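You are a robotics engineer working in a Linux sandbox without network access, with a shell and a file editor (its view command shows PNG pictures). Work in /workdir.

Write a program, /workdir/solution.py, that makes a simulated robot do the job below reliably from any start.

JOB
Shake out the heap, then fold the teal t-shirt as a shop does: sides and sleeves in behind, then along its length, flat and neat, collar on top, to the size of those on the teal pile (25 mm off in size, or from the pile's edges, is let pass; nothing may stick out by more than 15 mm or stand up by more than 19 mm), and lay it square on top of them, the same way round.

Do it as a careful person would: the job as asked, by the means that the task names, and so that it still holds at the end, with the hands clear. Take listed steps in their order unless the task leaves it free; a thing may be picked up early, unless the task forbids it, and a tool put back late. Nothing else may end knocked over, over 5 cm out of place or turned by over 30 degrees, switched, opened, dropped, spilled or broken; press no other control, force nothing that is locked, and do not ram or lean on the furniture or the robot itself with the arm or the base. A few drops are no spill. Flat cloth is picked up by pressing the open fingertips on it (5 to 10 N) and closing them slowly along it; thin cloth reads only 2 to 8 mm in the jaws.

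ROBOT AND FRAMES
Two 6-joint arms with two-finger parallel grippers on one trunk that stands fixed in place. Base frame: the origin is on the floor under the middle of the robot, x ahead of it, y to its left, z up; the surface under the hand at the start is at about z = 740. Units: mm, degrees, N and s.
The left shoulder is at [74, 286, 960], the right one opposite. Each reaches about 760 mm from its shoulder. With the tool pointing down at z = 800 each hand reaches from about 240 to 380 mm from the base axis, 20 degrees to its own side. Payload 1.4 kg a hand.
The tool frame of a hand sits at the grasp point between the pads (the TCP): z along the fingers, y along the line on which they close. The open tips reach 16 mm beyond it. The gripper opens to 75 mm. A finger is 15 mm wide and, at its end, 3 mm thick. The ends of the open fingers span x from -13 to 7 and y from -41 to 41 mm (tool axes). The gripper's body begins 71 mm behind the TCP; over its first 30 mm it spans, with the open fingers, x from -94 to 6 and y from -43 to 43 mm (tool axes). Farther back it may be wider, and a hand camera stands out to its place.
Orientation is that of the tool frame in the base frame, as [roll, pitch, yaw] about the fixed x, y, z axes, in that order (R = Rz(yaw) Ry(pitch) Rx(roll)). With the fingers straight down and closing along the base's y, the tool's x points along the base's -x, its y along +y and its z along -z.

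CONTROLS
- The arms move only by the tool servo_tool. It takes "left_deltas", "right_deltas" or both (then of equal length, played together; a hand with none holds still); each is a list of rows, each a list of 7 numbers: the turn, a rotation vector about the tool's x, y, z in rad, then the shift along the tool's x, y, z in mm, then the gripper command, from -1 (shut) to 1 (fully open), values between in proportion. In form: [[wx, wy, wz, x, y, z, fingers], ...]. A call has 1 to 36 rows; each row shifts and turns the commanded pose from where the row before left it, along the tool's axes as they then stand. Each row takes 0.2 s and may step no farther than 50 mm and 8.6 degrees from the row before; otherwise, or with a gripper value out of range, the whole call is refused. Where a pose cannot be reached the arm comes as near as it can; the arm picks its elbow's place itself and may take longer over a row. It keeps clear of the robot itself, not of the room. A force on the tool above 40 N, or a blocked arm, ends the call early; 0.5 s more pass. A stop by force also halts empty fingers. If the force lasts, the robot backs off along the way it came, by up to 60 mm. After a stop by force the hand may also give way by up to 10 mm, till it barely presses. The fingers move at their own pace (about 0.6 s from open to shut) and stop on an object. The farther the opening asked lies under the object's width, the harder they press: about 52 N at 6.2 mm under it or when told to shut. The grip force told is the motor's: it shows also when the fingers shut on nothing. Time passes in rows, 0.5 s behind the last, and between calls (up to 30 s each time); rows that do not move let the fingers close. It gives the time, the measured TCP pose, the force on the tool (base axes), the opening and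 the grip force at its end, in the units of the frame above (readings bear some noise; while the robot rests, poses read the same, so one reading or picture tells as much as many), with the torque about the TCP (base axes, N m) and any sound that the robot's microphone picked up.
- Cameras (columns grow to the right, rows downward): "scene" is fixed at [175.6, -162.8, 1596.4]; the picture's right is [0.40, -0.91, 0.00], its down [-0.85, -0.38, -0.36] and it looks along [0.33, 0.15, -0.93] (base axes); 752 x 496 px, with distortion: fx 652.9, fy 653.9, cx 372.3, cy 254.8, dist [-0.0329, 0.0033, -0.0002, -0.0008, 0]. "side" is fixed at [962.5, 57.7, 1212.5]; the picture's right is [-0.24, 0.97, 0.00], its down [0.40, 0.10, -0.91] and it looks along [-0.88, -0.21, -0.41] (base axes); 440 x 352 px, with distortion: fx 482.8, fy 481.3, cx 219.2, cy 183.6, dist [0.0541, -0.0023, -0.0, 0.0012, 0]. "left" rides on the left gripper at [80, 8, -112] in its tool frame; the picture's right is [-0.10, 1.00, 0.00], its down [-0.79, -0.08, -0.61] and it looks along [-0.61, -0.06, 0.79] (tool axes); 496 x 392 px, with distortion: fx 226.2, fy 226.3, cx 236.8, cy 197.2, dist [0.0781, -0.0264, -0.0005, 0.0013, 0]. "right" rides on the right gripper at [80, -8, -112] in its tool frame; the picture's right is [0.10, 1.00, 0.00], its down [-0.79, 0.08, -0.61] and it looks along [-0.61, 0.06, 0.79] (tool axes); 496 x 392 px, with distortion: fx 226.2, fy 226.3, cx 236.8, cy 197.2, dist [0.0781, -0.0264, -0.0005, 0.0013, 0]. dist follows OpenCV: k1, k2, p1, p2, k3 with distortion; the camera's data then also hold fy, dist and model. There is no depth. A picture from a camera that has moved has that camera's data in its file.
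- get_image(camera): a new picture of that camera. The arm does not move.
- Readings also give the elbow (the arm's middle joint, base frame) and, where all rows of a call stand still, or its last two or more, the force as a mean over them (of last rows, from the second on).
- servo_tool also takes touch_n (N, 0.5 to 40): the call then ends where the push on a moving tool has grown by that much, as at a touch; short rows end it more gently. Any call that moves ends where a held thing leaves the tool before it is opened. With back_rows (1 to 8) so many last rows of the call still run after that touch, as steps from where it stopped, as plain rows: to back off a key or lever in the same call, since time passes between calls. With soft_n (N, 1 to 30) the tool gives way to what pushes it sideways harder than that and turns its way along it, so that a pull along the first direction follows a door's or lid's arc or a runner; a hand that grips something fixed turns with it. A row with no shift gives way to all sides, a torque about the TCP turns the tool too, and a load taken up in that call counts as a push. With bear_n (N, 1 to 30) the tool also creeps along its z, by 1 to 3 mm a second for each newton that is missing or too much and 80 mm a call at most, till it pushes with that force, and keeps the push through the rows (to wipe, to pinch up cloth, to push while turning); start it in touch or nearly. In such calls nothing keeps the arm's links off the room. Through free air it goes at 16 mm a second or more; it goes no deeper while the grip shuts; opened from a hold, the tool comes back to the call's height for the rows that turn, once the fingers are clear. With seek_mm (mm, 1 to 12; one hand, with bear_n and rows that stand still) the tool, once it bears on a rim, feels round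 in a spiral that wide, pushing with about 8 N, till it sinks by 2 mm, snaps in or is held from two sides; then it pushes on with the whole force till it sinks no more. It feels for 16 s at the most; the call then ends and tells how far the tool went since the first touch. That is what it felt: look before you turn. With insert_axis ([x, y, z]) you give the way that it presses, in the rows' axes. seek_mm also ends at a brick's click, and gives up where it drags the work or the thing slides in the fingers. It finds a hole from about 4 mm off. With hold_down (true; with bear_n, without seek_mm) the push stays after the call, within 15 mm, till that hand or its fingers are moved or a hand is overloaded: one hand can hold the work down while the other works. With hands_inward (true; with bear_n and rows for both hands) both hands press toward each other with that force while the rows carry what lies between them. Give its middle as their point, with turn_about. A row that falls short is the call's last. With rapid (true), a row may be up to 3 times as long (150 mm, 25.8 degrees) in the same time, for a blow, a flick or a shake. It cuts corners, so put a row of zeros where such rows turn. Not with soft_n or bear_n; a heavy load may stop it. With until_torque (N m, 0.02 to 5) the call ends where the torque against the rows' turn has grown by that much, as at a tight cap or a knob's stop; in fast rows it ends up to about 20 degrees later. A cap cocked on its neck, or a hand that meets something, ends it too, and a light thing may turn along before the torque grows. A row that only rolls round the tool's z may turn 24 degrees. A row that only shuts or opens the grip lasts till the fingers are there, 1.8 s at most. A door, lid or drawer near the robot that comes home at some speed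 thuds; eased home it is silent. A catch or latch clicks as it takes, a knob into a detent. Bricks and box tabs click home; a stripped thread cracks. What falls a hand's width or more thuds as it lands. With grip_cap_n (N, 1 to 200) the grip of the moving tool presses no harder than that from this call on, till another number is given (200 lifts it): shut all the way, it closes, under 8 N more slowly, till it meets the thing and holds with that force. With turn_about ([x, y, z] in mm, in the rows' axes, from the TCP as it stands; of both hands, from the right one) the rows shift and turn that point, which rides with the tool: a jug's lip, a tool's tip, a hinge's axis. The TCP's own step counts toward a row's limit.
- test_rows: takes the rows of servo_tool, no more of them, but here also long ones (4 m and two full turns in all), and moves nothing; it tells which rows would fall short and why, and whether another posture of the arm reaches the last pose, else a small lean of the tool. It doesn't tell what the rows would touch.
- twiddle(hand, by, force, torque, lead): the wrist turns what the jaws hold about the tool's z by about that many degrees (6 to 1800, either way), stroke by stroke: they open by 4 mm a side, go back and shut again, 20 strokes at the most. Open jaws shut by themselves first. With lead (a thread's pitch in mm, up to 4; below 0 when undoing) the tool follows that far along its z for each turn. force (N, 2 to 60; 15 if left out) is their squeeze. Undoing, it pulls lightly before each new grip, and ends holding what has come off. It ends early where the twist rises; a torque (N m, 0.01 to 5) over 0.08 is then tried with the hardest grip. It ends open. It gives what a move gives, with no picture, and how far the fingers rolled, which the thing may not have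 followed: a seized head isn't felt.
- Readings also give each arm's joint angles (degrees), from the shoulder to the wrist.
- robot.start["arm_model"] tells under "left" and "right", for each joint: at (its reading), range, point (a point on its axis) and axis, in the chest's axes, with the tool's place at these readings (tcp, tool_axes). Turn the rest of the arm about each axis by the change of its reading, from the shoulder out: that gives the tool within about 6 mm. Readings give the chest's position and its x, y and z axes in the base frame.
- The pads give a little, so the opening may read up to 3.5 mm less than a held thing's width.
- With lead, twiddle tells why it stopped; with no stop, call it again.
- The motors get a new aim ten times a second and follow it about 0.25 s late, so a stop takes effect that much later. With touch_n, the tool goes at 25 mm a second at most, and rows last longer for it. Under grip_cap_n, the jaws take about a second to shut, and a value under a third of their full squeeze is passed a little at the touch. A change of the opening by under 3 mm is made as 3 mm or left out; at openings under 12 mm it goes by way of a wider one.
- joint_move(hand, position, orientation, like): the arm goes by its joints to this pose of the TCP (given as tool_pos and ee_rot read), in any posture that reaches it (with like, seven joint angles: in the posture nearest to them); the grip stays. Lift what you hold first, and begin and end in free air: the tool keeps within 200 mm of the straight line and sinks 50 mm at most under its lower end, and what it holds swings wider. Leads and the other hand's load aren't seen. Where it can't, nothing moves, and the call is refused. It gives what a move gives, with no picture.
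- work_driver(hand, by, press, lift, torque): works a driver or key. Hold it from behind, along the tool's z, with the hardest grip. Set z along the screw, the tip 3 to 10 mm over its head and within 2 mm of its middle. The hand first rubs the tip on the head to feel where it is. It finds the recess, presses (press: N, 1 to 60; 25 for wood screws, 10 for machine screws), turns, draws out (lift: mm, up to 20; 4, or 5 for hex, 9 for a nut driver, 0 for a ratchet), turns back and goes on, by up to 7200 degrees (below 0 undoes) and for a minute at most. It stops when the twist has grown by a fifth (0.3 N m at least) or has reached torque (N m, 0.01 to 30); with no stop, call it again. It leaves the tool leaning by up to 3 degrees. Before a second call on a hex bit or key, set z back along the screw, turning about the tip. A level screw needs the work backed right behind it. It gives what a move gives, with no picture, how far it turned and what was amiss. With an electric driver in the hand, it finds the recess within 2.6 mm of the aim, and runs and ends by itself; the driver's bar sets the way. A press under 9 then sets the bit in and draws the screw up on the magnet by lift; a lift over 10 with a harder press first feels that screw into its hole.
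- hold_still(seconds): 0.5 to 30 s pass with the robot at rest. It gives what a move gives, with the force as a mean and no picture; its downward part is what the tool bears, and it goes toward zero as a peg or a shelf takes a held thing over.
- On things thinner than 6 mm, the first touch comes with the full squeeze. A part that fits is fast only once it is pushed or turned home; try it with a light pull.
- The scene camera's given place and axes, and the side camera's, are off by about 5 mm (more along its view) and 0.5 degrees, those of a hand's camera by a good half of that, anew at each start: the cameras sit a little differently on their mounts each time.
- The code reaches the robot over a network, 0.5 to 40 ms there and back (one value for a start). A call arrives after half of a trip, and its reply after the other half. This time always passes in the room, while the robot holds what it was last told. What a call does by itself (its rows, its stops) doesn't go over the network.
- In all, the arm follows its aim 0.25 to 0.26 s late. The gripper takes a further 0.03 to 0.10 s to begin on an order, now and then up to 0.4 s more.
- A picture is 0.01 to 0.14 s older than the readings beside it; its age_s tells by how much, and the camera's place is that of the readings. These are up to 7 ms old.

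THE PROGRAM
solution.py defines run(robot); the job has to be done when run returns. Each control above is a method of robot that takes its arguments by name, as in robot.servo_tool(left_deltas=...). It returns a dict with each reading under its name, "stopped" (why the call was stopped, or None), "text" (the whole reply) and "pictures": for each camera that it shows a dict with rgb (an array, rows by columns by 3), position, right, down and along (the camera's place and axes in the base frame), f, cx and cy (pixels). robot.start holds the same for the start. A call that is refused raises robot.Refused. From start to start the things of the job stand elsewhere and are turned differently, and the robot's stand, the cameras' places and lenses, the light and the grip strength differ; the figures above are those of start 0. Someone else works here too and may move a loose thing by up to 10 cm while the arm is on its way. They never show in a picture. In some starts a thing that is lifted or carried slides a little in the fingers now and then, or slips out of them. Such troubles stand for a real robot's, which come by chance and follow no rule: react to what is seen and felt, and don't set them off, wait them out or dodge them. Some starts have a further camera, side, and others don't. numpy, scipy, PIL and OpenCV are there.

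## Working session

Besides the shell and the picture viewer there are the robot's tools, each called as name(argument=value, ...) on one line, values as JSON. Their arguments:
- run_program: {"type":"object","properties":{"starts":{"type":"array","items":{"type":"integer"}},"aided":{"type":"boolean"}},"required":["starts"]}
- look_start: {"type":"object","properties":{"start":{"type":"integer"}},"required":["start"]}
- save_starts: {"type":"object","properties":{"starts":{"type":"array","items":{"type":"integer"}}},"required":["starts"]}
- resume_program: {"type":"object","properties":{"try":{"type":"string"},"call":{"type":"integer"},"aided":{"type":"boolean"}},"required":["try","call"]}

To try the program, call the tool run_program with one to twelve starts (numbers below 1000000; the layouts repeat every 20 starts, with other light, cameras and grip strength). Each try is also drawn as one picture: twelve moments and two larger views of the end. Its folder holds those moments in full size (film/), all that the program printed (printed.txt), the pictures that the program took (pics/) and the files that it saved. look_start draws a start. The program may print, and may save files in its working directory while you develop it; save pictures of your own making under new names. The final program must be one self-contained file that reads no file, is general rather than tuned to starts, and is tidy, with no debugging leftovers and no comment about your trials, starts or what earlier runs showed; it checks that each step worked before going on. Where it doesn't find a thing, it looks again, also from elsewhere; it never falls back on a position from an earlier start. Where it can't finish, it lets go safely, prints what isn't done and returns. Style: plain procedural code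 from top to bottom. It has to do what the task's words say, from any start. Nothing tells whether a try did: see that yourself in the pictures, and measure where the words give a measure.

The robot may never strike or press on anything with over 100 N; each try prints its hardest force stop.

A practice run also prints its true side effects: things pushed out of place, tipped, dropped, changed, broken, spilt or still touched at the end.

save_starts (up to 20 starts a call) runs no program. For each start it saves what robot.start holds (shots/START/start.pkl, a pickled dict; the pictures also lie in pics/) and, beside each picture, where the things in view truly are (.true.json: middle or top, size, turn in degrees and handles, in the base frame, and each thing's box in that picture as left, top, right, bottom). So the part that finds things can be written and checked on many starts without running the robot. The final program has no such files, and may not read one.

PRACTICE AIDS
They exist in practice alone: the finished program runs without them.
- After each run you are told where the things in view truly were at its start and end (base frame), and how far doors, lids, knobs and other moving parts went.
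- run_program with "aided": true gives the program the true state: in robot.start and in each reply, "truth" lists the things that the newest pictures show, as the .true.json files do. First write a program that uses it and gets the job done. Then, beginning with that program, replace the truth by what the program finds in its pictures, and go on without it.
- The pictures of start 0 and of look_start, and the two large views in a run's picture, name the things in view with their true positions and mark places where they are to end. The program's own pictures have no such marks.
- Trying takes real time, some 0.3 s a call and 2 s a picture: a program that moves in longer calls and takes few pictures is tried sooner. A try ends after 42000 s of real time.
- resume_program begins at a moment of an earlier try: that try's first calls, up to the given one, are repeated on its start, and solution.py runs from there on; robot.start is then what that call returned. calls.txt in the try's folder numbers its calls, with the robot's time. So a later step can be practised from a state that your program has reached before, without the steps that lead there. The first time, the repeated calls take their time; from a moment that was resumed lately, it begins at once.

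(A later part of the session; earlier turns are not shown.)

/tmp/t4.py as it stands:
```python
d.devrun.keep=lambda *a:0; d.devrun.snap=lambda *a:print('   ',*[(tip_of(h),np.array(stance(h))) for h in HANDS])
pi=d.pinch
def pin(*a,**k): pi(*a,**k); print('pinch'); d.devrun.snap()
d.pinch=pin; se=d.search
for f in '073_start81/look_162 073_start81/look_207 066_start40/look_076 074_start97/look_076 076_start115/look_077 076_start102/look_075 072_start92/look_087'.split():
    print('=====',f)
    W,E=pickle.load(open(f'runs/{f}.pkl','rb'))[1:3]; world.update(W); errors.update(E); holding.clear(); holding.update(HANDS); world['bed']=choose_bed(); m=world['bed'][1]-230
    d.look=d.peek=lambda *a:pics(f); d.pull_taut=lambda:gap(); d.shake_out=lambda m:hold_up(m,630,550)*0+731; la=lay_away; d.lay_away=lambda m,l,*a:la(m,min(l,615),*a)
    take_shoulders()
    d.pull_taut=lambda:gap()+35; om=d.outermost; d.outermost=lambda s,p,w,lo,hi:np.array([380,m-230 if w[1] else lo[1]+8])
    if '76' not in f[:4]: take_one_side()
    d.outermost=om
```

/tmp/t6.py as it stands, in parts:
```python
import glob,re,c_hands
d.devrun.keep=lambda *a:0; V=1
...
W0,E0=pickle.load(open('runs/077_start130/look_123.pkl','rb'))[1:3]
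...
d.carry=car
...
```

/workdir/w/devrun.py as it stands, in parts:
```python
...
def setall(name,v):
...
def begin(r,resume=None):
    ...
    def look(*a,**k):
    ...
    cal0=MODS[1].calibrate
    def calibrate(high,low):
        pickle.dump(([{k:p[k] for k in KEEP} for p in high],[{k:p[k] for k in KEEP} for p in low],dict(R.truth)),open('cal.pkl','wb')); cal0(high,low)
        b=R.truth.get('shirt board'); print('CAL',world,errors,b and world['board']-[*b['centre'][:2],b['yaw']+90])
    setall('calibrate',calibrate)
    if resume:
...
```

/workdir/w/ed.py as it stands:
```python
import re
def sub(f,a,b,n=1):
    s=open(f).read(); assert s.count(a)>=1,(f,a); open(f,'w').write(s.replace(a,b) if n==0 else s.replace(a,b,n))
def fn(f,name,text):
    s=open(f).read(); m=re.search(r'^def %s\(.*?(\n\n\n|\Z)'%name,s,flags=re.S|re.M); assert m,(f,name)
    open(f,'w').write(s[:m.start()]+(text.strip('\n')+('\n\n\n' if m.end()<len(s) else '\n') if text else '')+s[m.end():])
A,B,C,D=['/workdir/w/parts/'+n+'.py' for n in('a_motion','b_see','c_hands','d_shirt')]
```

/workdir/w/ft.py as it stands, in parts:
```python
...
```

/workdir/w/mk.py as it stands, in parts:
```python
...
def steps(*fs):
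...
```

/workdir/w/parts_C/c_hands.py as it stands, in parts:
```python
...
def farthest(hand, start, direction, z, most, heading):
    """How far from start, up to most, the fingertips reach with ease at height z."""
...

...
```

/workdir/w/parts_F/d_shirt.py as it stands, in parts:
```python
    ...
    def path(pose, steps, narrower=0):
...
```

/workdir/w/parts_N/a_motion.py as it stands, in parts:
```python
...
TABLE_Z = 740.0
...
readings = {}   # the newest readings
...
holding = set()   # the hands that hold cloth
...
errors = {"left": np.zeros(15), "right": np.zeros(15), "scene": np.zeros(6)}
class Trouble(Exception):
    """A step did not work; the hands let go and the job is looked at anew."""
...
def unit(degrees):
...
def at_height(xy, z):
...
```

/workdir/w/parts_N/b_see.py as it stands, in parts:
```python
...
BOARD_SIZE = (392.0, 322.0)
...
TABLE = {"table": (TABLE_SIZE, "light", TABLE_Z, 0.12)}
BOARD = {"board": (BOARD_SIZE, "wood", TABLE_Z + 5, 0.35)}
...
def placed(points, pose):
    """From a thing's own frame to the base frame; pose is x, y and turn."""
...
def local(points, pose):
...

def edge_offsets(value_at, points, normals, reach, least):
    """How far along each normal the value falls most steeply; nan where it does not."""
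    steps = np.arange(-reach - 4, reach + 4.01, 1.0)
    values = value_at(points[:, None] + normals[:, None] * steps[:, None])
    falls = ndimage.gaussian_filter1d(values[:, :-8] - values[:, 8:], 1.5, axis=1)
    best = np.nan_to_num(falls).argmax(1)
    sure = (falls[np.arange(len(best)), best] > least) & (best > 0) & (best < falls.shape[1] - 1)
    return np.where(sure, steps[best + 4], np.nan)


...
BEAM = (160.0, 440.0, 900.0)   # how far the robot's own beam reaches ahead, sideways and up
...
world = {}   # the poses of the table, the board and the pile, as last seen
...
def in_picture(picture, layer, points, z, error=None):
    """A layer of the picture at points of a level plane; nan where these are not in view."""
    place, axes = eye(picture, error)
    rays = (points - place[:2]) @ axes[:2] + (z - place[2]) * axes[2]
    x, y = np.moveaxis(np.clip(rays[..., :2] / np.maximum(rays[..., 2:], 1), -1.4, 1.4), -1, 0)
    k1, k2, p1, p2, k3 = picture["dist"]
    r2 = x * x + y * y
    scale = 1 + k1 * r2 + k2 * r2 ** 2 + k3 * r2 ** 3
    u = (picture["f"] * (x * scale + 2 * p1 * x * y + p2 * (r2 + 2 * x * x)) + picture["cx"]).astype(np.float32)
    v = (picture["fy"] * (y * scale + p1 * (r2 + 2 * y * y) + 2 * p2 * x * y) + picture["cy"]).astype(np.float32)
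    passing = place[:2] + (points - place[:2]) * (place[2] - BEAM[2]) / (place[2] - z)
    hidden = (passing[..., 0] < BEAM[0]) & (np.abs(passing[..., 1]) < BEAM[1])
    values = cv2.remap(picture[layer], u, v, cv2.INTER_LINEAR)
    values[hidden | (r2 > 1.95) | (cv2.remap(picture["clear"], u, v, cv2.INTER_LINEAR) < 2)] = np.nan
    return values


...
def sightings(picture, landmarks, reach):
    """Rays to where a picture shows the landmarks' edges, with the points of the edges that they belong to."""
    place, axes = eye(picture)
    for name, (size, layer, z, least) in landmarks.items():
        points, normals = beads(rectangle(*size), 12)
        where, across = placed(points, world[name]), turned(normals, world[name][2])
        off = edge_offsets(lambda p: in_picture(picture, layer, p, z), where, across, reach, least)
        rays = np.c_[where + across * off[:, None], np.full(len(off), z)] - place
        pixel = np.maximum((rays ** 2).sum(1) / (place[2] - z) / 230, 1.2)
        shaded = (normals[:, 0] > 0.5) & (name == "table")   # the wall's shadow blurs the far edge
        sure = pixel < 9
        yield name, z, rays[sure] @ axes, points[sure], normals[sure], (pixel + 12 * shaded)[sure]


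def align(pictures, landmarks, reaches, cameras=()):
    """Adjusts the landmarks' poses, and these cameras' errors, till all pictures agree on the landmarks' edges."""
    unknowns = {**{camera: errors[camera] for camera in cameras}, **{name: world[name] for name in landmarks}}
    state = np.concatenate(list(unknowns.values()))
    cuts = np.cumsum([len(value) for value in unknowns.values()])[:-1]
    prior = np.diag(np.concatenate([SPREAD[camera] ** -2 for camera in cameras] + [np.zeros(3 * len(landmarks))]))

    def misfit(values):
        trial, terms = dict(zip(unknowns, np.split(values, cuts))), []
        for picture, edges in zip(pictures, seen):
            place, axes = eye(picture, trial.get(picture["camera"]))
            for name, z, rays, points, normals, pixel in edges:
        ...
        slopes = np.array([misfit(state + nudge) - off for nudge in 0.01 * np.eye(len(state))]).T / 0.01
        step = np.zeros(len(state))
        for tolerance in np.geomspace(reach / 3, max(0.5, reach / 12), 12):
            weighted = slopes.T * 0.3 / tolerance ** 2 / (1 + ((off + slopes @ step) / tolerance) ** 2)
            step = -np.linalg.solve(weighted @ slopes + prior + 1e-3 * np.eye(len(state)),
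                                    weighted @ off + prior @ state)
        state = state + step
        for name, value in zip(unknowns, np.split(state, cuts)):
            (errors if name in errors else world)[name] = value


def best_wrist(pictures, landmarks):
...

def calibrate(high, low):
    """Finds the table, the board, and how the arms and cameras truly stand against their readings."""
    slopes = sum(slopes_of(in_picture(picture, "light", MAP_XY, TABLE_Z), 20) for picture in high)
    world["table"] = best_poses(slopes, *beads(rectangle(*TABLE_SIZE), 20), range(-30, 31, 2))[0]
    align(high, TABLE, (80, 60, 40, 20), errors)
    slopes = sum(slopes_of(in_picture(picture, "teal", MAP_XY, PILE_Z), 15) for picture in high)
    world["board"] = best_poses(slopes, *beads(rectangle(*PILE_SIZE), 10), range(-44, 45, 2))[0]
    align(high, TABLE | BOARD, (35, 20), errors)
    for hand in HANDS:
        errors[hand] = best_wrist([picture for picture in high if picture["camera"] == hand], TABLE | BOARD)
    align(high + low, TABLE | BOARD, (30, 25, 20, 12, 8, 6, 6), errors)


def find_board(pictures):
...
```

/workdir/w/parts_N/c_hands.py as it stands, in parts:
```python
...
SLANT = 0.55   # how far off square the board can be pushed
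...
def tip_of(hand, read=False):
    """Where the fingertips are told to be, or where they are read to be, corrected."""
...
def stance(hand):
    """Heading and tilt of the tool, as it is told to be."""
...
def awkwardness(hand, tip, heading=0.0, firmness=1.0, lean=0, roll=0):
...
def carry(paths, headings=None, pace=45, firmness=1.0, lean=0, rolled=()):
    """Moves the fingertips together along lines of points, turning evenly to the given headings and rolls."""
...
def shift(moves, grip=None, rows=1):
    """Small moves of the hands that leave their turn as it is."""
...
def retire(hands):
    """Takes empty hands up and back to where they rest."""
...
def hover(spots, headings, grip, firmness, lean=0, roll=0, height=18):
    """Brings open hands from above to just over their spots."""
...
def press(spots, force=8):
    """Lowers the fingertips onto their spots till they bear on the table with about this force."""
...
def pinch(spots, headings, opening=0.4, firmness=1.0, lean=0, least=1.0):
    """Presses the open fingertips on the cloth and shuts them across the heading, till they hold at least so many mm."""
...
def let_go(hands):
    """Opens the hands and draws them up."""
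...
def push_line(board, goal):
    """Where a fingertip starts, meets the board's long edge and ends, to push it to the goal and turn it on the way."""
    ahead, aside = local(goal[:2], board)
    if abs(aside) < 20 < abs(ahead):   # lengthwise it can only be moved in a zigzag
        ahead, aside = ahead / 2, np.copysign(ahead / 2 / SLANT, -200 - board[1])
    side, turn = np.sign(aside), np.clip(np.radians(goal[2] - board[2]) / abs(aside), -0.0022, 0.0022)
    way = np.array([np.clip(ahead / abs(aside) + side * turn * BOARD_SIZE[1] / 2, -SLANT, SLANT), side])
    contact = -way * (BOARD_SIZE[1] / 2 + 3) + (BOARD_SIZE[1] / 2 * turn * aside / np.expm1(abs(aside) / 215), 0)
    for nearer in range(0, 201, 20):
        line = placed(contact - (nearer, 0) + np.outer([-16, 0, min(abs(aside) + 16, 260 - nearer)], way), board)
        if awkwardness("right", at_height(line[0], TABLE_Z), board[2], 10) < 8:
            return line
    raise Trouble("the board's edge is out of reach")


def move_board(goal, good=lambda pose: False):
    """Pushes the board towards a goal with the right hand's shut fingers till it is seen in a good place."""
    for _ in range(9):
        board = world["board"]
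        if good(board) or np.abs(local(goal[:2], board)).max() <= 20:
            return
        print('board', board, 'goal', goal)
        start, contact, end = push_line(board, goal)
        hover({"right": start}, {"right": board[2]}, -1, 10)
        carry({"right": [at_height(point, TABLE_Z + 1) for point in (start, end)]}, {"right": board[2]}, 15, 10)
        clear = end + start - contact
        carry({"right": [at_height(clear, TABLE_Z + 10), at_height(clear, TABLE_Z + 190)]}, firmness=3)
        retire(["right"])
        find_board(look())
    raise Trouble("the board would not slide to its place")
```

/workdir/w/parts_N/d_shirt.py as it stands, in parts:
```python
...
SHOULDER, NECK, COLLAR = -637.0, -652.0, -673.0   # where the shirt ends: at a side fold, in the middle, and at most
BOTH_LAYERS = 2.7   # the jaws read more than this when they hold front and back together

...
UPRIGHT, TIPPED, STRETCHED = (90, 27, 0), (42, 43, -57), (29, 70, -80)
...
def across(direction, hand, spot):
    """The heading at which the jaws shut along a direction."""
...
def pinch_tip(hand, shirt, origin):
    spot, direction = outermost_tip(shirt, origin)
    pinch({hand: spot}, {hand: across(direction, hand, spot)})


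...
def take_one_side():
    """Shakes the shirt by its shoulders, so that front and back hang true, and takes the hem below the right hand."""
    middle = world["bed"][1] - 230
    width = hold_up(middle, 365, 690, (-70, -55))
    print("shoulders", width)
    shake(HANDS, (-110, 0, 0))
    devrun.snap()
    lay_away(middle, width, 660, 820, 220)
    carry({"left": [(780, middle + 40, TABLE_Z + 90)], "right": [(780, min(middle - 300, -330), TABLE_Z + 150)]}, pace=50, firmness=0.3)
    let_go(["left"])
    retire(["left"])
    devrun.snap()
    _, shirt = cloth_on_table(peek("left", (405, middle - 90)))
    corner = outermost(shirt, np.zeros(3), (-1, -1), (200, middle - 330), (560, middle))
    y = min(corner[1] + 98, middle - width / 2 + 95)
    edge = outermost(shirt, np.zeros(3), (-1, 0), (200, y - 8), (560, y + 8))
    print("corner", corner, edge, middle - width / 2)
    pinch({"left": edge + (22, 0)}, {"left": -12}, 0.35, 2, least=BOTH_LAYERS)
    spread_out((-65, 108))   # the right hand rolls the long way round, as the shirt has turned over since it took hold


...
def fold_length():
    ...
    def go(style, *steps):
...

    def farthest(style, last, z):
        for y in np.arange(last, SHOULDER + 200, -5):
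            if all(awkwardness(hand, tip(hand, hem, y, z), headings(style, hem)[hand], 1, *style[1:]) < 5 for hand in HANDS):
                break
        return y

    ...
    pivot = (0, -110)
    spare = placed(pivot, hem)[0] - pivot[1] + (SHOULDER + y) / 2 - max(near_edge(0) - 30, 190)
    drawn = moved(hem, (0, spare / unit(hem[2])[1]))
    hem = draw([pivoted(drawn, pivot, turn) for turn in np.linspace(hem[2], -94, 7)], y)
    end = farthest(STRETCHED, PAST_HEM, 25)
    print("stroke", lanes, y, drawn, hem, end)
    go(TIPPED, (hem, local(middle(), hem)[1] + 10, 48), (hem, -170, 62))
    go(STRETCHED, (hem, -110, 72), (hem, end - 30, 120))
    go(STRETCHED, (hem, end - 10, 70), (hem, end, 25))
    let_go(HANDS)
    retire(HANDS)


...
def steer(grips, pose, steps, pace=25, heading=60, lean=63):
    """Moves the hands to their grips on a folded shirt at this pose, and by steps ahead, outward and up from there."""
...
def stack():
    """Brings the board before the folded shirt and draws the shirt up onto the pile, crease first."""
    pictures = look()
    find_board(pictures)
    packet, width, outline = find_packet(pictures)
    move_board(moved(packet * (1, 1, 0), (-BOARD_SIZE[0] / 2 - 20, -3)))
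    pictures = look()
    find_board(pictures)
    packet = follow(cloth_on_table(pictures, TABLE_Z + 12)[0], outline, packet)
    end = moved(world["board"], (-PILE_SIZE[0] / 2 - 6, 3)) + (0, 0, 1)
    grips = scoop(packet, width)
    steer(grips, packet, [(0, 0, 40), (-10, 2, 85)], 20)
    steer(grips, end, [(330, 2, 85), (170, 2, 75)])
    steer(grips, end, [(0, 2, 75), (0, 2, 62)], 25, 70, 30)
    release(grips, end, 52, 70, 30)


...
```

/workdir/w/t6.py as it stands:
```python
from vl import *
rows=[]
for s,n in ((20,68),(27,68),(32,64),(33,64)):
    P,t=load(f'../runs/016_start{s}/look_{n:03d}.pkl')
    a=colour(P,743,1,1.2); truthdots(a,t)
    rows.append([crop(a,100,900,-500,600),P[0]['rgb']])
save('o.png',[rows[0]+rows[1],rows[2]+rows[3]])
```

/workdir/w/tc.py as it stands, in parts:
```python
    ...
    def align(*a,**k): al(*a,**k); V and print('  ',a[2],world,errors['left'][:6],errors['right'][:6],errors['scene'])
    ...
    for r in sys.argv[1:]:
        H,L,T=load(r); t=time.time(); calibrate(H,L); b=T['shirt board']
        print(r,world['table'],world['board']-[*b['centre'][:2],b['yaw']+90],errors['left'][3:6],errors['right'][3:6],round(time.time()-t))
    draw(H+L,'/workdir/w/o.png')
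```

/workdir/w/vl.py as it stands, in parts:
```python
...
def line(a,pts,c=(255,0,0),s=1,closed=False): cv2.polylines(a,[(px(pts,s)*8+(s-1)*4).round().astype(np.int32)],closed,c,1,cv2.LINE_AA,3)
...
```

View /workdir/w/o.png

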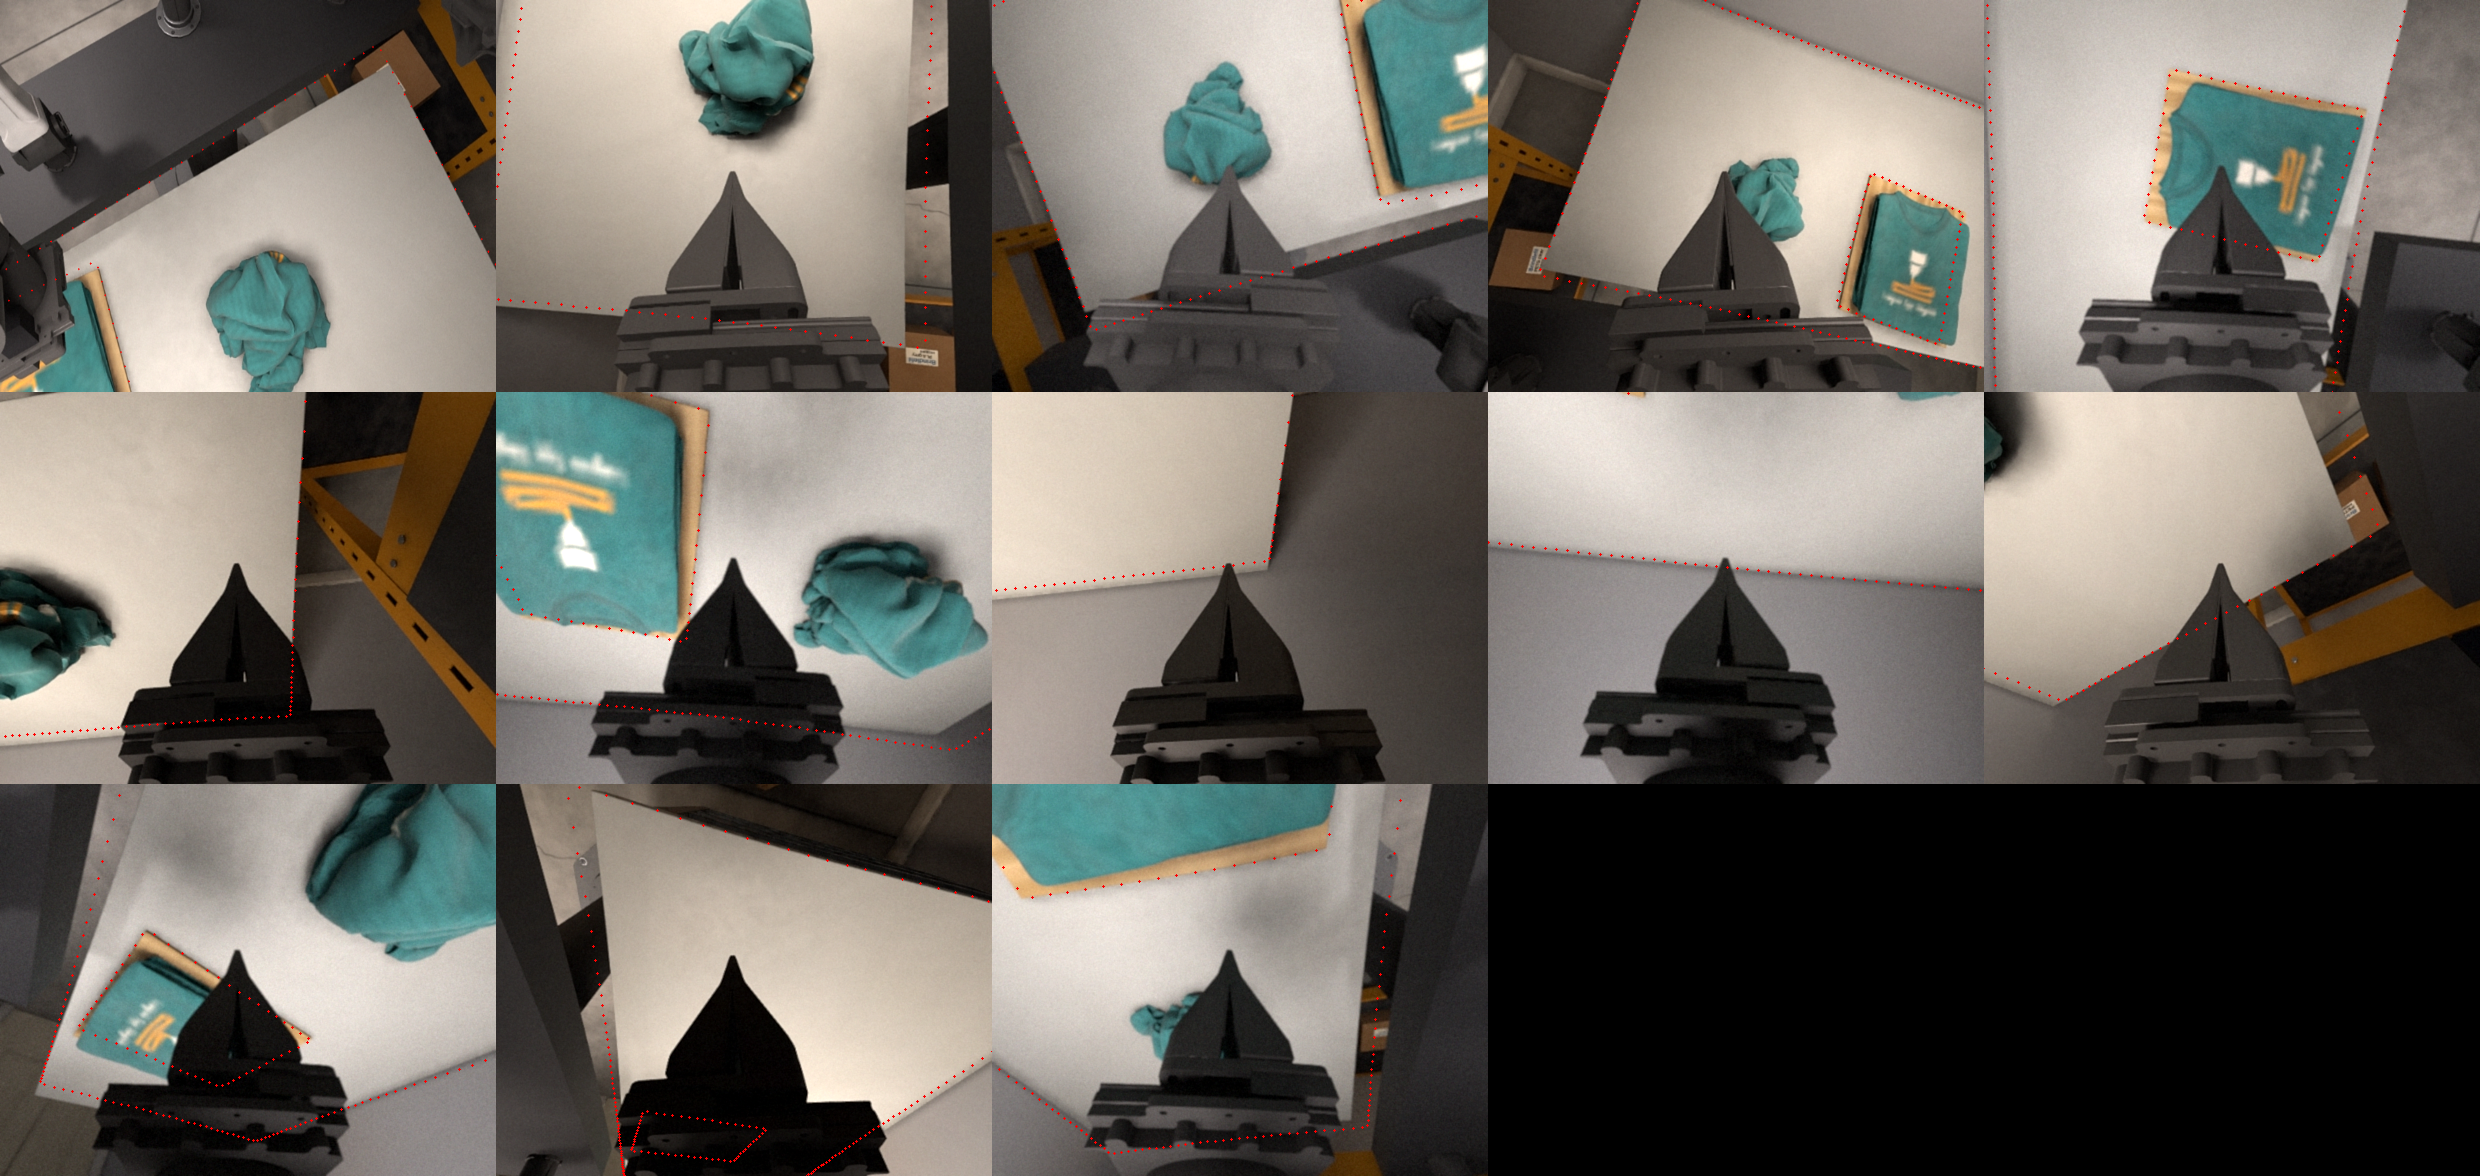

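```bash
cd /workdir; nproc; cat > /tmp/e.py <<'E'
import sys; sys.path.insert(0,'/workdir/w')
from ed import *
sub(B,"hidden = (passing[..., 0] < BEAM[0]) &","hidden = (np.minimum(passing, points)[..., 0] < BEAM[0]) &")
sub(B,"""    values = value_at(points[:, None] + normals[:, None] * steps[:, None])
""","""    values = value_at(points[:, None] + normals[:, None] * steps[:, None])
    values = np.maximum(values, np.fmax.reduce(values, axis=1, keepdims=True) - most)
""")
sub(B,"def edge_offsets(value_at, points, normals, reach, least):\n    \"\"\"How far along each normal the value falls most steeply; nan where it does not.",
      "def edge_offsets(value_at, points, normals, reach, least, most=np.inf):\n    \"\"\"How far along each normal the value falls most steeply, down to most under its peak; nan where it does not.")
sub(B,"        off = edge_offsets(lambda p: in_picture(picture, layer, p, z), where, across, reach, least)\n",
"        most = 0.3 if name == \"table\" and reach > 15 else np.inf   # beyond the table there are stronger edges\n        off = edge_offsets(lambda p: in_picture(picture, layer, p, z), where, across, reach, least, most)\n")
sub(B,"""            (errors if name in errors else world)[name] = value
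""","""            (errors if name in errors else world)[name] = value
    return np.sum(np.abs(misfit(state)) < 1)
""")
sub(B,"    align(high + low, TABLE | BOARD, (30,","    return align(high + low, TABLE | BOARD, (30,")
E
python3 /tmp/e.py; sed -i 's/calibrate(H,L); b=/sc=calibrate(H,L); n=sum(len(e[2]) for p in H+L for e in sightings(p,TABLE|BOARD,30)); b=/; s/round(time.time()-t))/round(time.time()-t),sc,round(sc\/n,2))/' w/tc.py
L="014_start20 014_start25 014_start27 014_start32 014_start33 014_start39 066_start40 066_start53 067_start46 067_start58 072_start81 072_start92"; M="074_start86 074_start97 076_start102 076_start115 077_start124 077_start130 079_start133 079_start144 080_start156 080_start148"; export OMP_NUM_THREADS=1; python3 w/tc.py $L > /tmp/a.txt & python3 w/tc.py $M; wait; cat /tmp/a.txt
```

```text
2Traceback (most recent call last):
  File "/workdir/w/tc.py", line 28, in <module>
    print(r,world['table'],world['board']-[*b['centre'][:2],b['yaw']+90],errors['left'][3:6],errors['right'][3:6],round(time.time()-t),sc,round(sc/n,2))
                                                                                                                                                ~~^~
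TypeError: unsupported operand type(s) for /: 'NoneType' and 'int'
Traceback (most recent call last):
  File "/workdir/w/tc.py", line 28, in <module>
    print(r,world['table'],world['board']-[*b['centre'][:2],b['yaw']+90],errors['left'][3:6],errors['right'][3:6],round(time.time()-t),sc,round(sc/n,2))
                                                                                                                                                ~~^~
TypeError: unsupported operand type(s) for /: 'NoneType' and 'int'
```

```bash
cd /workdir; sed -i "s/def align(\*a,\*\*k): al(\*a,\*\*k); \(.*\)/def align(*a,**k): s=al(*a,**k); \1; return s/" w/tc.py
cat > w/tc.sh <<'E'
cd /workdir; L="014_start20 014_start25 014_start27 014_start32 014_start33 014_start39 066_start40 066_start53 067_start46 067_start58 072_start81"; M="072_start92 074_start86 074_start97 076_start102 076_start115 077_start124 077_start130 079_start133 079_start144 080_start156 080_start148"; export OMP_NUM_THREADS=1; python3 w/tc.py $L > /tmp/a.txt & python3 w/tc.py $M; wait; cat /tmp/a.txt
E
sh w/tc.sh
```

```text
072_start92 [ 645.8 -155.7   14. ] [-1.5 -2.   0. ] [ 3.5 -1.8 -1.5] [-3.3  0.2  1.8] 9 922 0.92
074_start86 [ 602.  -309.1    2.1] [-0.7 -0.5 -0.3] [3.3 0.1 2.2] [0.9 0.1 0.7] 9 1056 1.01
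074_start97 [ 580.  -369.9   -4.1] [-1.5 -1.2  0. ] [ 1.8  1.  -1.6] [2.9 0.2 2.8] 9 899 0.96
076_start102 [ 563.  -366.4   -3.8] [-0.2  0.1  0.2] [1.8 0.7 7.4] [ 5.2 -0.2 -1.3] 9 820 0.95
076_start115 [ 583.3 -309.6    0.5] [-2.8 -0.5 -0.1] [ 0.9  0.5 -4. ] [5.  1.  5.2] 9 1096 0.98
077_start124 [ 534.1 -422.8  -11.7] [ 0.2 -2.9  0.2] [ 1.1  0.7 -3.2] [-0.2  2.2 -0.7] 9 910 0.99
077_start130 [ 646.  -223.8    7.5] [-1.  -0.5 -0.3] [ 2.5 -1.2 -1.9] [-1.7 -2.3 -0.5] 9 1086 0.99
079_start133 [ 644.1 -194.8    9.7] [-2.5 -0.2 -0.4] [-0.3 -1.1 -5.6] [ 0.7 -1.6 -0.1] 9 915 0.95
079_start144 [ 534.7 -422.7  -11.8] [-1.2 -2.4 -0.1] [ 1.2  0.9 -3.1] [-0.   1.9 -0.3] 8 955 0.98
080_start156 [ 617.5 -293.     2.3] [-1.8  0.5 -0.6] [ 3.2 -0.3 -1.2] [ 6.2 -0.1  2.4] 8 924 0.98
080_start148 [ 569.7 -322.4   -1.7] [-3.3  1.4 -0.2] [0.5 1.  2.5] [ 0.3 -1.2  1.9] 8 948 0.94
014_start20 [ 553.4 -421.6  -14.6] [-0.8  0.4  0.3] [ 0.9  0.2 -2. ] [-0.1  0.9 -0.6] 9 954 0.97
014_start25 [ 522.  -398.3   -8.8] [-2.8 -1.2 -0.7] [ 6.4 -1.1 -1.2] [-1.2 -0.6  3.2] 9 854 0.95
014_start27 [ 521.  -408.7  -11.6] [-4.3  2.5  0.1] [1.1 1.1 1.8] [ 5.  -1.9 -4.2] 9 818 0.94
014_start32 [ 646.7 -154.    14.1] [ 1.5 -2.   0.2] [ 3.6 -1.8 -1.2] [-3.7  0.5  1.9] 9 946 0.93
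014_start33 [ 644.7 -194.9    9.9] [-1.7  0.5 -0.1] [ 0.  -1.2 -5.4] [ 0.8 -1.3 -0.1] 9 906 1.0
014_start39 [ 662.3 -172.3   12.2] [-0.9 -0.7  0.1] [ 1.   1.8 -0.7] [ 2.4 -0.7  1.5] 9 949 0.95
066_start40 [ 553.3 -422.2  -14.6] [-1.1  0.2  0.2] [ 0.9  0.3 -1.9] [-0.5  1.  -0.4] 9 1005 1.0
066_start53 [ 642.3 -191.4    9.8] [-3.2  0.1 -0.4] [-0.2 -1.2 -5.2] [ 0.7 -1.6 -0. ] 9 963 1.0
067_start46 [ 600.6 -312.5    1.8] [-3.3 -1.5 -0.5] [ 3.4 -0.   2.3] [1.  0.1 1. ] 8 976 0.96
067_start58 [ 631.6 -211.4   10.3] [-1.6  1.3  0.1] [0.2 1.3 2.2] [ 5.5 -0.1  4.9] 8 891 0.93
072_start81 [ 539.6 -381.6   -7.5] [-0.3 -0.4  0.4] [-0.3  0.2 -1.1] [ 2.6  0.5 -0.5] 8 1004 0.97
```

```bash
cd /workdir; cat > /tmp/e.py <<'E'
import sys; sys.path.insert(0,'/workdir/w')
from ed import *
sub(B,'''def calibrate(high, low):
    """Finds the table, the board, and how the arms and cameras truly stand against their readings."""
''','''def calibrate(high, low, nudge):
    """Finds the table, the board, and how the arms and cameras truly stand; gives the share of the edges that agree."""
    errors.update({camera: 0 * error for camera, error in errors.items()})
''')
sub(B,"range(-30, 31, 2))[0]\n","range(-30, 31, 2))[0] + nudge\n")
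sub(B,"""    return align(high + low, TABLE | BOARD, (30, 25, 20, 12, 8, 6, 6), errors)
""","""    agreeing = align(high + low, TABLE | BOARD, (30, 25, 20, 12, 8, 6, 6), errors)
    return agreeing / sum(len(edge[2]) for picture in high + low for edge in sightings(picture, TABLE | BOARD, 30))
""")
sub(B,'''till all pictures agree on the landmarks' edges."""''','''till all pictures agree on the landmarks' edges.

    Gives the number of sightings that then agree."""''')
sub(B,"""    calibrate(high, low)
""","""    nudges = ((0, 0, 0), (35, 0, 0), (-35, 0, 0), (0, 35, 0), (0, -35, 0))
    if not any(calibrate(high, low, nudge) > 0.83 for nudge in nudges):
        raise Trouble("the table and the pile are not seen clearly")
""")
fn(C,'pinch','''def pinch(spots, headings, opening=0.4, firmness=1.0, lean=0, least=(1.0, 1.0, 1.0), deeper=(0, 0)):
    """Presses the open fingertips on the cloth and shuts them across the heading.

    Each try has to leave at least so many mm in the jaws; the next one is wider, and deeper in the cloth."""
    hover(spots, headings, opening, firmness, lean)
    for enough in least:
        press(spots)
        shift(dict.fromkeys(spots, (0, 0, 0)), grip=-1)
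        holding.update(hand for hand in spots if readings[hand + "_grip_width"] > enough)
        spots = {hand: spot + deeper for hand, spot in spots.items() if hand not in holding}
        if not spots:
            return
        opening += 0.1
        shift(dict.fromkeys(spots, (0, 0, 0)), grip=opening)
        shift({hand: (0, 0, TABLE_Z + 35 - tip_of(hand)[2]) for hand in spots}, rows=3)
        shift({hand: at_height(spot - tip_of(hand)[:2], 0) for hand, spot in spots.items()})
    raise Trouble("the fingers did not pick up the cloth")
''')
sub(D,"BOTH_LAYERS = 2.7 ","BOTH_LAYERS = (2.7, 2.45, 2.45) ")
sub(D,"pinch({hand: spot}, {hand: across(direction, hand, spot)})","pinch({hand: spot}, {hand: across(direction, hand, spot)}, least=(1.8, 1.4, 1.0), deeper=-10 * unit(direction))")
sub(D,"0.35, 2, least=BOTH_LAYERS)","0.35, 2, least=BOTH_LAYERS, deeper=(16, 0))")
sub(C,'''        if awkwardness("right", at_height(line[0], TABLE_Z), board[2], 10) < 8:
            return line
''','''        hand = "left" if line[0, 1] + line[2, 1] > -60 else "right"
        if awkwardness(hand, at_height(line[0], TABLE_Z), board[2], 10) < 8:
            return hand, *line
''')
sub(C,'"""Where a fingertip starts,','"""Which hand pushes, and where it starts,')
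sub(C,"to push it to the goal and turn it on the way.","to bring it to the goal and turn it.")
fn(C,'move_board','''def move_board(goal, good=lambda pose: False):
    """Pushes the board towards a goal with shut fingers till it is seen in a good place."""
    for _ in range(9):
        board = world["board"]
        if good(board) or np.abs(local(goal[:2], board)).max() <= 20:
            return
        print('board', board, 'goal', goal)
        hand, start, contact, end = push_line(board, goal)
        hover({hand: start}, {hand: board[2]}, -1, 10)
        carry({hand: [at_height(point, TABLE_Z + 1) for point in (start, end)]}, {hand: board[2]}, 15, 10)
        clear = end + start - contact
        carry({hand: [at_height(clear, TABLE_Z + 10), at_height(clear, TABLE_Z + 190)]}, firmness=3)
        retire([hand])
        find_board(look())
    raise Trouble("the board would not slide to its place")
''')
sub('/workdir/w/devrun.py',"def calibrate(high,low):","def calibrate(high,low,nudge):")
sub('/workdir/w/devrun.py',"; cal0(high,low)\n","; s=cal0(high,low,nudge); print('CALSHARE',s)\n")
sub('/workdir/w/devrun.py',"b['yaw']+90])\n    setall('calibrate'","b['yaw']+90]); return s\n    setall('calibrate'")
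sub('/workdir/w/tc.py',"calibrate(H,L);","calibrate(H,L,0);")
E
python3 /tmp/e.py; python3 w/ft.py 080_start156/st/184 '
for st in (STRETCHED,(20,80,-85),(15,88,-88)):
  for z in (25,45,70):
    print(st,z,[max(x for x in range(600,900,5) if x==600 or awkwardness(h,np.array([x,y,740.+z]),-st[0]*SIDE[h],0.3,*st[1:])<6) for h,y in (("left",155),("left",130),("left",90),("right",-85),("right",-60))])
'
```

```text
(29, 70, -80) 25 [825, 820, 810, 820, 815]
(29, 70, -80) 45 [830, 825, 815, 825, 815]
(29, 70, -80) 70 [835, 830, 820, 830, 825]
(20, 80, -85) 25 [825, 820, 810, 820, 810]
(20, 80, -85) 45 [830, 825, 815, 825, 820]
(20, 80, -85) 70 [835, 830, 820, 830, 825]
(15, 88, -88) 25 [825, 820, 810, 820, 810]
(15, 88, -88) 45 [830, 825, 815, 825, 820]
(15, 88, -88) 70 [835, 830, 820, 830, 825]
```

```bash
cd /workdir; cat > /tmp/e.py <<'E'
import sys; sys.path.insert(0,'/workdir/w')
from ed import *
fn(C,'push_line','''def push_lines(board, goal):
    """Where a fingertip may start, meet the board's long edge and end, to push it to the goal and turn it on the way."""
    ahead, aside = local(goal[:2], board)
    if abs(aside) < 20 < abs(ahead):   # lengthwise it can only be moved in a zigzag
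        ahead, aside = ahead / 2, np.copysign(ahead / 2 / SLANT, -200 - board[1])
    side, turn = np.sign(aside), np.clip(np.radians(goal[2] - board[2]) / abs(aside), -0.0022, 0.0022)
    way = np.array([np.clip(ahead / abs(aside) + side * turn * BOARD_SIZE[1] / 2, -SLANT, SLANT), side])
    contact = -way * (BOARD_SIZE[1] / 2 + 3) + (BOARD_SIZE[1] / 2 * turn * aside / np.expm1(abs(aside) / 215), 0)
    for nearer in range(0, 201, 20):
        yield side, *placed(contact - (nearer, 0) + np.outer([-16, 0, min(abs(aside) + 16, 260 - nearer)], way), board)


def push_board(board, goal):
    """One push with shut fingers; the hand leans away from the pile."""
    for side, start, contact, end in push_lines(board, goal):
        hand = "left" if start[1] + end[1] > -60 else "right"
        headings, roll = {hand: board[2] + 90 * side}, -90 * side * SIDE[hand]
        if all(awkwardness(hand, at_height(point, TABLE_Z), headings[hand], 3, 20, roll) < 9 for point in (start, end)):
            hover({hand: start}, headings, -1, 3, 20, roll)
            carry({hand: [at_height(point, TABLE_Z + 1) for point in (start, end)]}, headings, 15, 3, 20)
            carry({hand: [at_height(end + start - contact, TABLE_Z + z) for z in (10, 190)]}, firmness=3, lean=20)
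            retire([hand])
            return
    raise Trouble("the board's edge is out of reach")
''')
fn(C,'move_board','''def move_board(goal, good=lambda pose: False):
    """Pushes the board towards a goal till it is seen in a good place."""
    for _ in range(9):
        if good(world["board"]) or np.abs(local(goal[:2], world["board"])).max() <= 20:
            return
        print('board', world["board"], 'goal', goal)
        push_board(world["board"], goal)
        find_board(look())
    raise Trouble("the board would not slide to its place")
''')
sub(D,'''    go(STRETCHED, (hem, end - 10, 70), (hem, end, 25))
    let_go(HANDS)
''','''    go(STRETCHED, (hem, end - 10, 70), (hem, end, 27))
    holding.clear()
    shift(dict.fromkeys(HANDS, (0, 0, 0)), grip=-0.3)
    lanes = {hand: x + 18 * SIDE[hand] for hand, x in lanes.items()}
    go(STRETCHED, (hem, farthest(STRETCHED, end + 55, 40), 40))   # the lower fingers turn the collar over
    let_go(HANDS)
''')
sub(D,'''    steer(grips, end, [(0, 2, 75), (0, 2, 62)], 25, 70, 30)
''','''    steer(grips, end, [(110, 2, 75)], 25, 63, 52)
    steer(grips, end, [(55, 2, 75)], 28, 67, 41)
    steer(grips, end, [(0, 2, 75)], 28, 70, 30)
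    steer(grips, end, [(0, 2, 62)], 25, 70, 30)
''')
E
python3 /tmp/e.py; cat > /tmp/t8.py <<'E'
import c_hands
ca=c_hands.carry
def car(p,*a,**k): 
    h=next(iter(p)); s0=np.array(stance(h)); ca(p,*a,**k); a and print('    ',h,p[h],s0,np.array(stance(h)))
c_hands.carry=car
for b,g in [((407,21,-4),(475,-472,-7)),((400,90,3),(575,-345,16)),((420,-40,0),(575,-345,16)),((430,-100,0),(400,-520,-7)),((480,-220,8),(575,-345,16)),((575,-345,16),(530,-609,0)),((540,-584,2),(390,30,0)),((397,-606,-3),(390,30,0)),((363,-617,-4),(390,30,0)),((409,-360,-7),(390,30,0)),((412,-115,-8),(390,70,0)),((430,30,0),(390,30,0)),((530,-345,14),(578,-345,17)),((590,-380,14),(578,-345,17)),((380,-650,-12),(390,0,0))]:
    print(b,g)
    try: push_board(np.array(b,float),np.array(g,float))
    except Trouble as e: print(e)
E
python3 w/ft.py 080_start156/st/184 "sweep({h:[REST[h]] for h in HANDS});$(cat /tmp/t8.py)"; python3 w/ft.py 077_start130/st/116 "$(cat /tmp/t6.py)" | grep -A5 "^stroke\|CLASH\|Error"
```

```text
(407, 21, -4) (475, -472, -7)
     left [array([379.7, 203.3, 741. ]), array([423. , -76.4, 741. ])] [-94.  21.] [-94.  21.]
(400, 90, 3) (575, -345, 16)
     left [array([338.5, 267. , 741. ]), array([424.7,  -4.8, 741. ])] [-87.  21.] [-87.  21.]
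(420, -40, 0) (575, -345, 16)
     left [array([340.7, 140. , 741. ]), array([ 440.3, -136. ,  741. ])] [-90.  21.] [-90.  27.]
(430, -100, 0) (400, -520, -7)
     right [array([437.7,  80. , 741. ]), array([ 430.9, -196. ,  741. ])] [-100.   -6.] [-90.  18.]
(480, -220, 8) (575, -345, 16)
     right [array([359.5, -55.2, 741. ]), array([ 449.2, -213.2,  741. ])] [-82.  18.] [-82.  18.]
(575, -345, 16) (530, -609, 0)
     right [array([ 597.2, -151.4,  741. ]), array([ 595.2, -436.4,  741. ])] [-44.  30.] [-74.  24.]
(540, -584, 2) (390, 30, 0)
     right [array([ 385. , -769.5,  741. ]), array([ 365.9, -694.1,  741. ])] [102. -12.] [92.  3.]
(397, -606, -3) (390, 30, 0)
     right [array([ 357.1, -784.2,  741. ]), array([ 357.6, -547.9,  741. ])] [ 97. -12.] [87. 15.]
(363, -617, -4) (390, 30, 0)
     right [array([ 333. , -795.3,  741. ]), array([ 348.1, -539.8,  741. ])] [ 96. -12.] [86. 15.]
(409, -360, -7) (390, 30, 0)
     right [array([ 412.7, -541.8,  741. ]), array([ 413. , -263.8,  741. ])] [83. 15.] [83. 18.]
(412, -115, -8) (390, 70, 0)
     right [array([ 428.7, -299.1,  741. ]), array([429. , -84.9, 741. ])] [82. 21.] [82. 21.]
(430, 30, 0) (390, 30, 0)
     left [array([529., 210., 741.]), array([491.4, 141.6, 741. ])] [-85.  24.] [-90.  21.]
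(530, -345, 14) (578, -345, 17)
     right [array([ 515.1, -534.2,  741. ]), array([ 536.8, -452.2,  741. ])] [109.  -0.] [104.   3.]
(590, -380, 14) (578, -345, 17)
     right [array([ 555.4, -574.1,  741. ]), array([ 548.2, -505. ,  741. ])] [119. -12.] [109.  -6.]
(380, -650, -12) (390, 0, 0)
     right [array([ 291.4, -815.2,  741. ]), array([ 304.6, -617.6,  741. ])] [ 88. -15.] [78. 15.]
stroke {'left': -128.9561259983651, 'right': 115.55039078071681} -320.0 [630.1  99.5 -40.6] [684.5  45.6 -87.4] 68.0
    (array([508.8, 166.7, 802. ]), array([-44.4,  39. ])) (array([519.9, -77.5, 802. ]), array([49.6, 39. ]))
    (array([716.5, 176.2, 860. ]), array([-26.4,  66. ])) (array([727.7, -68. , 860. ]), array([31.6, 66. ]))
    (array([746.5, 177.6, 767. ]), array([-26.4,  66. ])) (array([757.7, -66.7, 767. ]), array([31.6, 66. ]))
    (array([772.3, 160.7, 780. ]), array([-26.4,  66. ])) (array([781.8, -47.6, 780. ]), array([31.6, 75. ]))
packet [334.1  12.2  -0.9] [368.3 311.2] [282.0, 294.0, 310.0, 266.5]
```

```bash
cd /workdir; cat > /tmp/e.py <<'E'
import sys; sys.path.insert(0,'/workdir/w')
from ed import *
fn(C,'push_board','''def push_board(board, goal):
    """One push with shut fingers; where it can, the hand leans away from the pile."""
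    for side, start, contact, end in push_lines(board, goal):
        hand = "left" if start[1] + end[1] > -150 else "right"
        for heading, lean, roll, most in ((board[2] + 90 * side, 20, -90 * side * SIDE[hand], 3), (board[2], 0, 0, 8)):
            if all(awkwardness(hand, at_height(point, TABLE_Z), heading, 5, lean, roll) < most for point in (start, end)):
                hover({hand: start}, {hand: heading}, -1, 5, lean, roll)
                carry({hand: [at_height(point, TABLE_Z + 1) for point in (start, end)]}, {hand: heading}, 15, 5, lean)
                carry({hand: [at_height(end + start - contact, TABLE_Z + z) for z in (10, 190)]}, firmness=3, lean=lean)
                retire([hand])
                return
    raise Trouble("the board's edge is out of reach")
''')
sub(D,"def farthest(style, last, z):","def farthest(style, last, z, most=5):")
sub(D,"*style[1:]) < 5 for hand","*style[1:]) < most for hand")
sub(D,"farthest(STRETCHED, end + 55, 40), 40)","farthest(STRETCHED, end + 55, 40, 12), 40)")
E
python3 /tmp/e.py; python3 w/ft.py 080_start156/st/184 "sweep({h:[REST[h]] for h in HANDS});$(cat /tmp/t8.py)"; python3 w/ft.py 077_start130/st/116 "$(cat /tmp/t6.py)" | grep -A5 "^stroke\|CLASH\|Error"; python3 w/ft.py 069_start46/st/94 "$(cat /tmp/t4.py)" | grep -i "clash\|error\|==="; grep -n "^CAL" -A3 runs/07[2-9]*/log.txt runs/08*/log.txt | grep "board \[" | head -0; python3 w/mk.py 075_start86 84 'pass'
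```

```text
(407, 21, -4) (475, -472, -7)
     left [array([379.7, 203.3, 741. ]), array([423. , -76.4, 741. ])] [-94.  21.] [-94.  21.]
(400, 90, 3) (575, -345, 16)
     left [array([338.5, 267. , 741. ]), array([424.7,  -4.8, 741. ])] [-87.  21.] [-87.  21.]
(420, -40, 0) (575, -345, 16)
     left [array([340.7, 140. , 741. ]), array([ 440.3, -136. ,  741. ])] [-90.  21.] [-90.  27.]
(430, -100, 0) (400, -520, -7)
     left [array([437.7,  80. , 741. ]), array([ 430.9, -196. ,  741. ])] [-90.  21.] [-85.  33.]
(480, -220, 8) (575, -345, 16)
     right [array([359.5, -55.2, 741. ]), array([ 449.2, -213.2,  741. ])] [-82.  18.] [-82.  18.]
(575, -345, 16) (530, -609, 0)
     right [array([ 597.2, -151.4,  741. ]), array([ 595.2, -436.4,  741. ])] [16. 24.] [16. 12.]
(540, -584, 2) (390, 30, 0)
     right [array([ 485., -766.,  741.]), array([ 440.7, -591.5,  741. ])] [ 2. 48.] [ 2. 15.]
(397, -606, -3) (390, 30, 0)
     right [array([ 397.1, -786.3,  741. ]), array([ 397.7, -509.9,  741. ])] [-3. 45.] [-3.  9.]
(363, -617, -4) (390, 30, 0)
     right [array([ 353. , -796.7,  741. ]), array([ 369.2, -521.2,  741. ])] [-4. 42.] [-4.  9.]
(409, -360, -7) (390, 30, 0)
     right [array([ 412.7, -541.8,  741. ]), array([ 413. , -263.8,  741. ])] [83. 15.] [83. 18.]
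(412, -115, -8) (390, 70, 0)
     right [array([ 428.7, -299.1,  741. ]), array([429. , -84.9, 741. ])] [82. 21.] [82. 21.]
(430, 30, 0) (390, 30, 0)
     left [array([529., 210., 741.]), array([491.4, 141.6, 741. ])] [-85.  24.] [-90.  21.]
(530, -345, 14) (578, -345, 17)
     right [array([ 515.1, -534.2,  741. ]), array([ 536.8, -452.2,  741. ])] [109.  -0.] [104.   3.]
(590, -380, 14) (578, -345, 17)
     right [array([ 613.6, -559.6,  741. ]), array([ 606.4, -490.4,  741. ])] [14. 33.] [14. 27.]
(380, -650, -12) (390, 0, 0)
     right [array([ 369.7, -831.8,  741. ]), array([ 388.3, -553.6,  741. ])] [-12.  48.] [-12.   9.]
stroke {'left': -128.9561259983651, 'right': 115.55039078071681} -320.0 [630.1  99.5 -40.6] [684.5  45.6 -87.4] 68.0
    (array([508.8, 166.7, 802. ]), array([-44.4,  39. ])) (array([519.9, -77.5, 802. ]), array([49.6, 39. ]))
    (array([716.5, 176.2, 860. ]), array([-26.4,  66. ])) (array([727.7, -68. , 860. ]), array([31.6, 66. ]))
    (array([746.5, 177.6, 767. ]), array([-26.4,  66. ])) (array([757.7, -66.7, 767. ]), array([31.6, 66. ]))
    (array([772.3, 160.7, 780. ]), array([-26.4,  66. ])) (array([781.8, -47.6, 780. ]), array([31.6, 75. ]))
packet [334.1  12.2  -0.9] [368.3 311.2] [282.0, 294.0, 310.0, 266.5]
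===== 073_start81/look_162
===== 073_start81/look_207
===== 066_start40/look_076
===== 074_start97/look_076
===== 076_start115/look_077
===== 076_start102/look_075
===== 072_start92/look_087
```

run_program(starts=[159,160], aided=true)

```text
start 159: the program ran to its end; ended at 355 s after 254 calls; force stops 0; side effects: shirt board was pushed out of place; picture: runs/081_start159/film.png
truly, at the start (base frame, mm): teal t-shirt middle [534.0, 63.0, 784.0], its own corners (two of the hem, then the upper outer ends) [[506.0, 153.0, 744.0], [555.0, 57.0, 742.0], [394.0, 115.0, 752.0], [578.0, 143.0, 741.0]], the middle of its top edge [527.0, -51.0, 745.0], 12% lying open
truly, at the end (base frame, mm): teal t-shirt middle [643.0, 101.0, 746.0], its own corners (two of the hem, then the upper outer ends) [[775.0, -321.0, 742.0], [478.0, -71.0, 747.0], [647.0, 436.0, 741.0], [383.0, 8.0, 743.0]], the middle of its top edge [575.0, 332.0, 742.0], 55% lying open
truly, parts that move: smoked cupboard door turns from 0 (shut) to 110 (open) degrees: 0 at the start, 0 to 0 on the way, 0 at the end

start 160: the program ran to its end; ended at 327 s after 236 calls; force stops 0; side effects: shirt board was pushed out of place; shop shirt is still touched; picture: runs/081_start160/film.png
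truly, at the start (base frame, mm): teal t-shirt middle [497.0, -159.0, 784.0], its own corners (two of the hem, then the upper outer ends) [[482.0, -252.0, 744.0], [482.0, -144.0, 742.0], [599.0, -268.0, 752.0], [422.0, -211.0, 741.0]], the middle of its top edge [556.0, -61.0, 745.0], 12% lying open; folded teal t-shirt middle [355.0, -511.0, 777.0], turned -103.0 degrees; folded teal t-shirt middle [360.0, -518.0, 758.0], turned -105.0 degrees; shirt board middle [362.0, -517.0, 744.0], turned -104.0 degrees
truly, at the end (base frame, mm): teal t-shirt middle [420.0, 60.0, 768.0], its own corners (two of the hem, then the upper outer ends) [[306.0, 41.0, 754.0], [416.0, -217.0, 767.0], [314.0, 81.0, 741.0], [406.0, 246.0, 741.0]], the middle of its top edge [403.0, 197.0, 742.0], 24% lying open; smoked cupboard door middle [98.0, 506.0, 1228.0], turned to 0.0 degrees (shut 0.0, open 110.0); folded teal t-shirt middle [285.0, -638.0, 777.0], turned -102.0 degrees; folded teal t-shirt middle [290.0, -645.0, 758.0], turned -104.0 degrees
truly, parts that move: smoked cupboard door turns from 0 (shut) to 110 (open) degrees: 0 at the start, 0 to 0 on the way, 0 at the end
```

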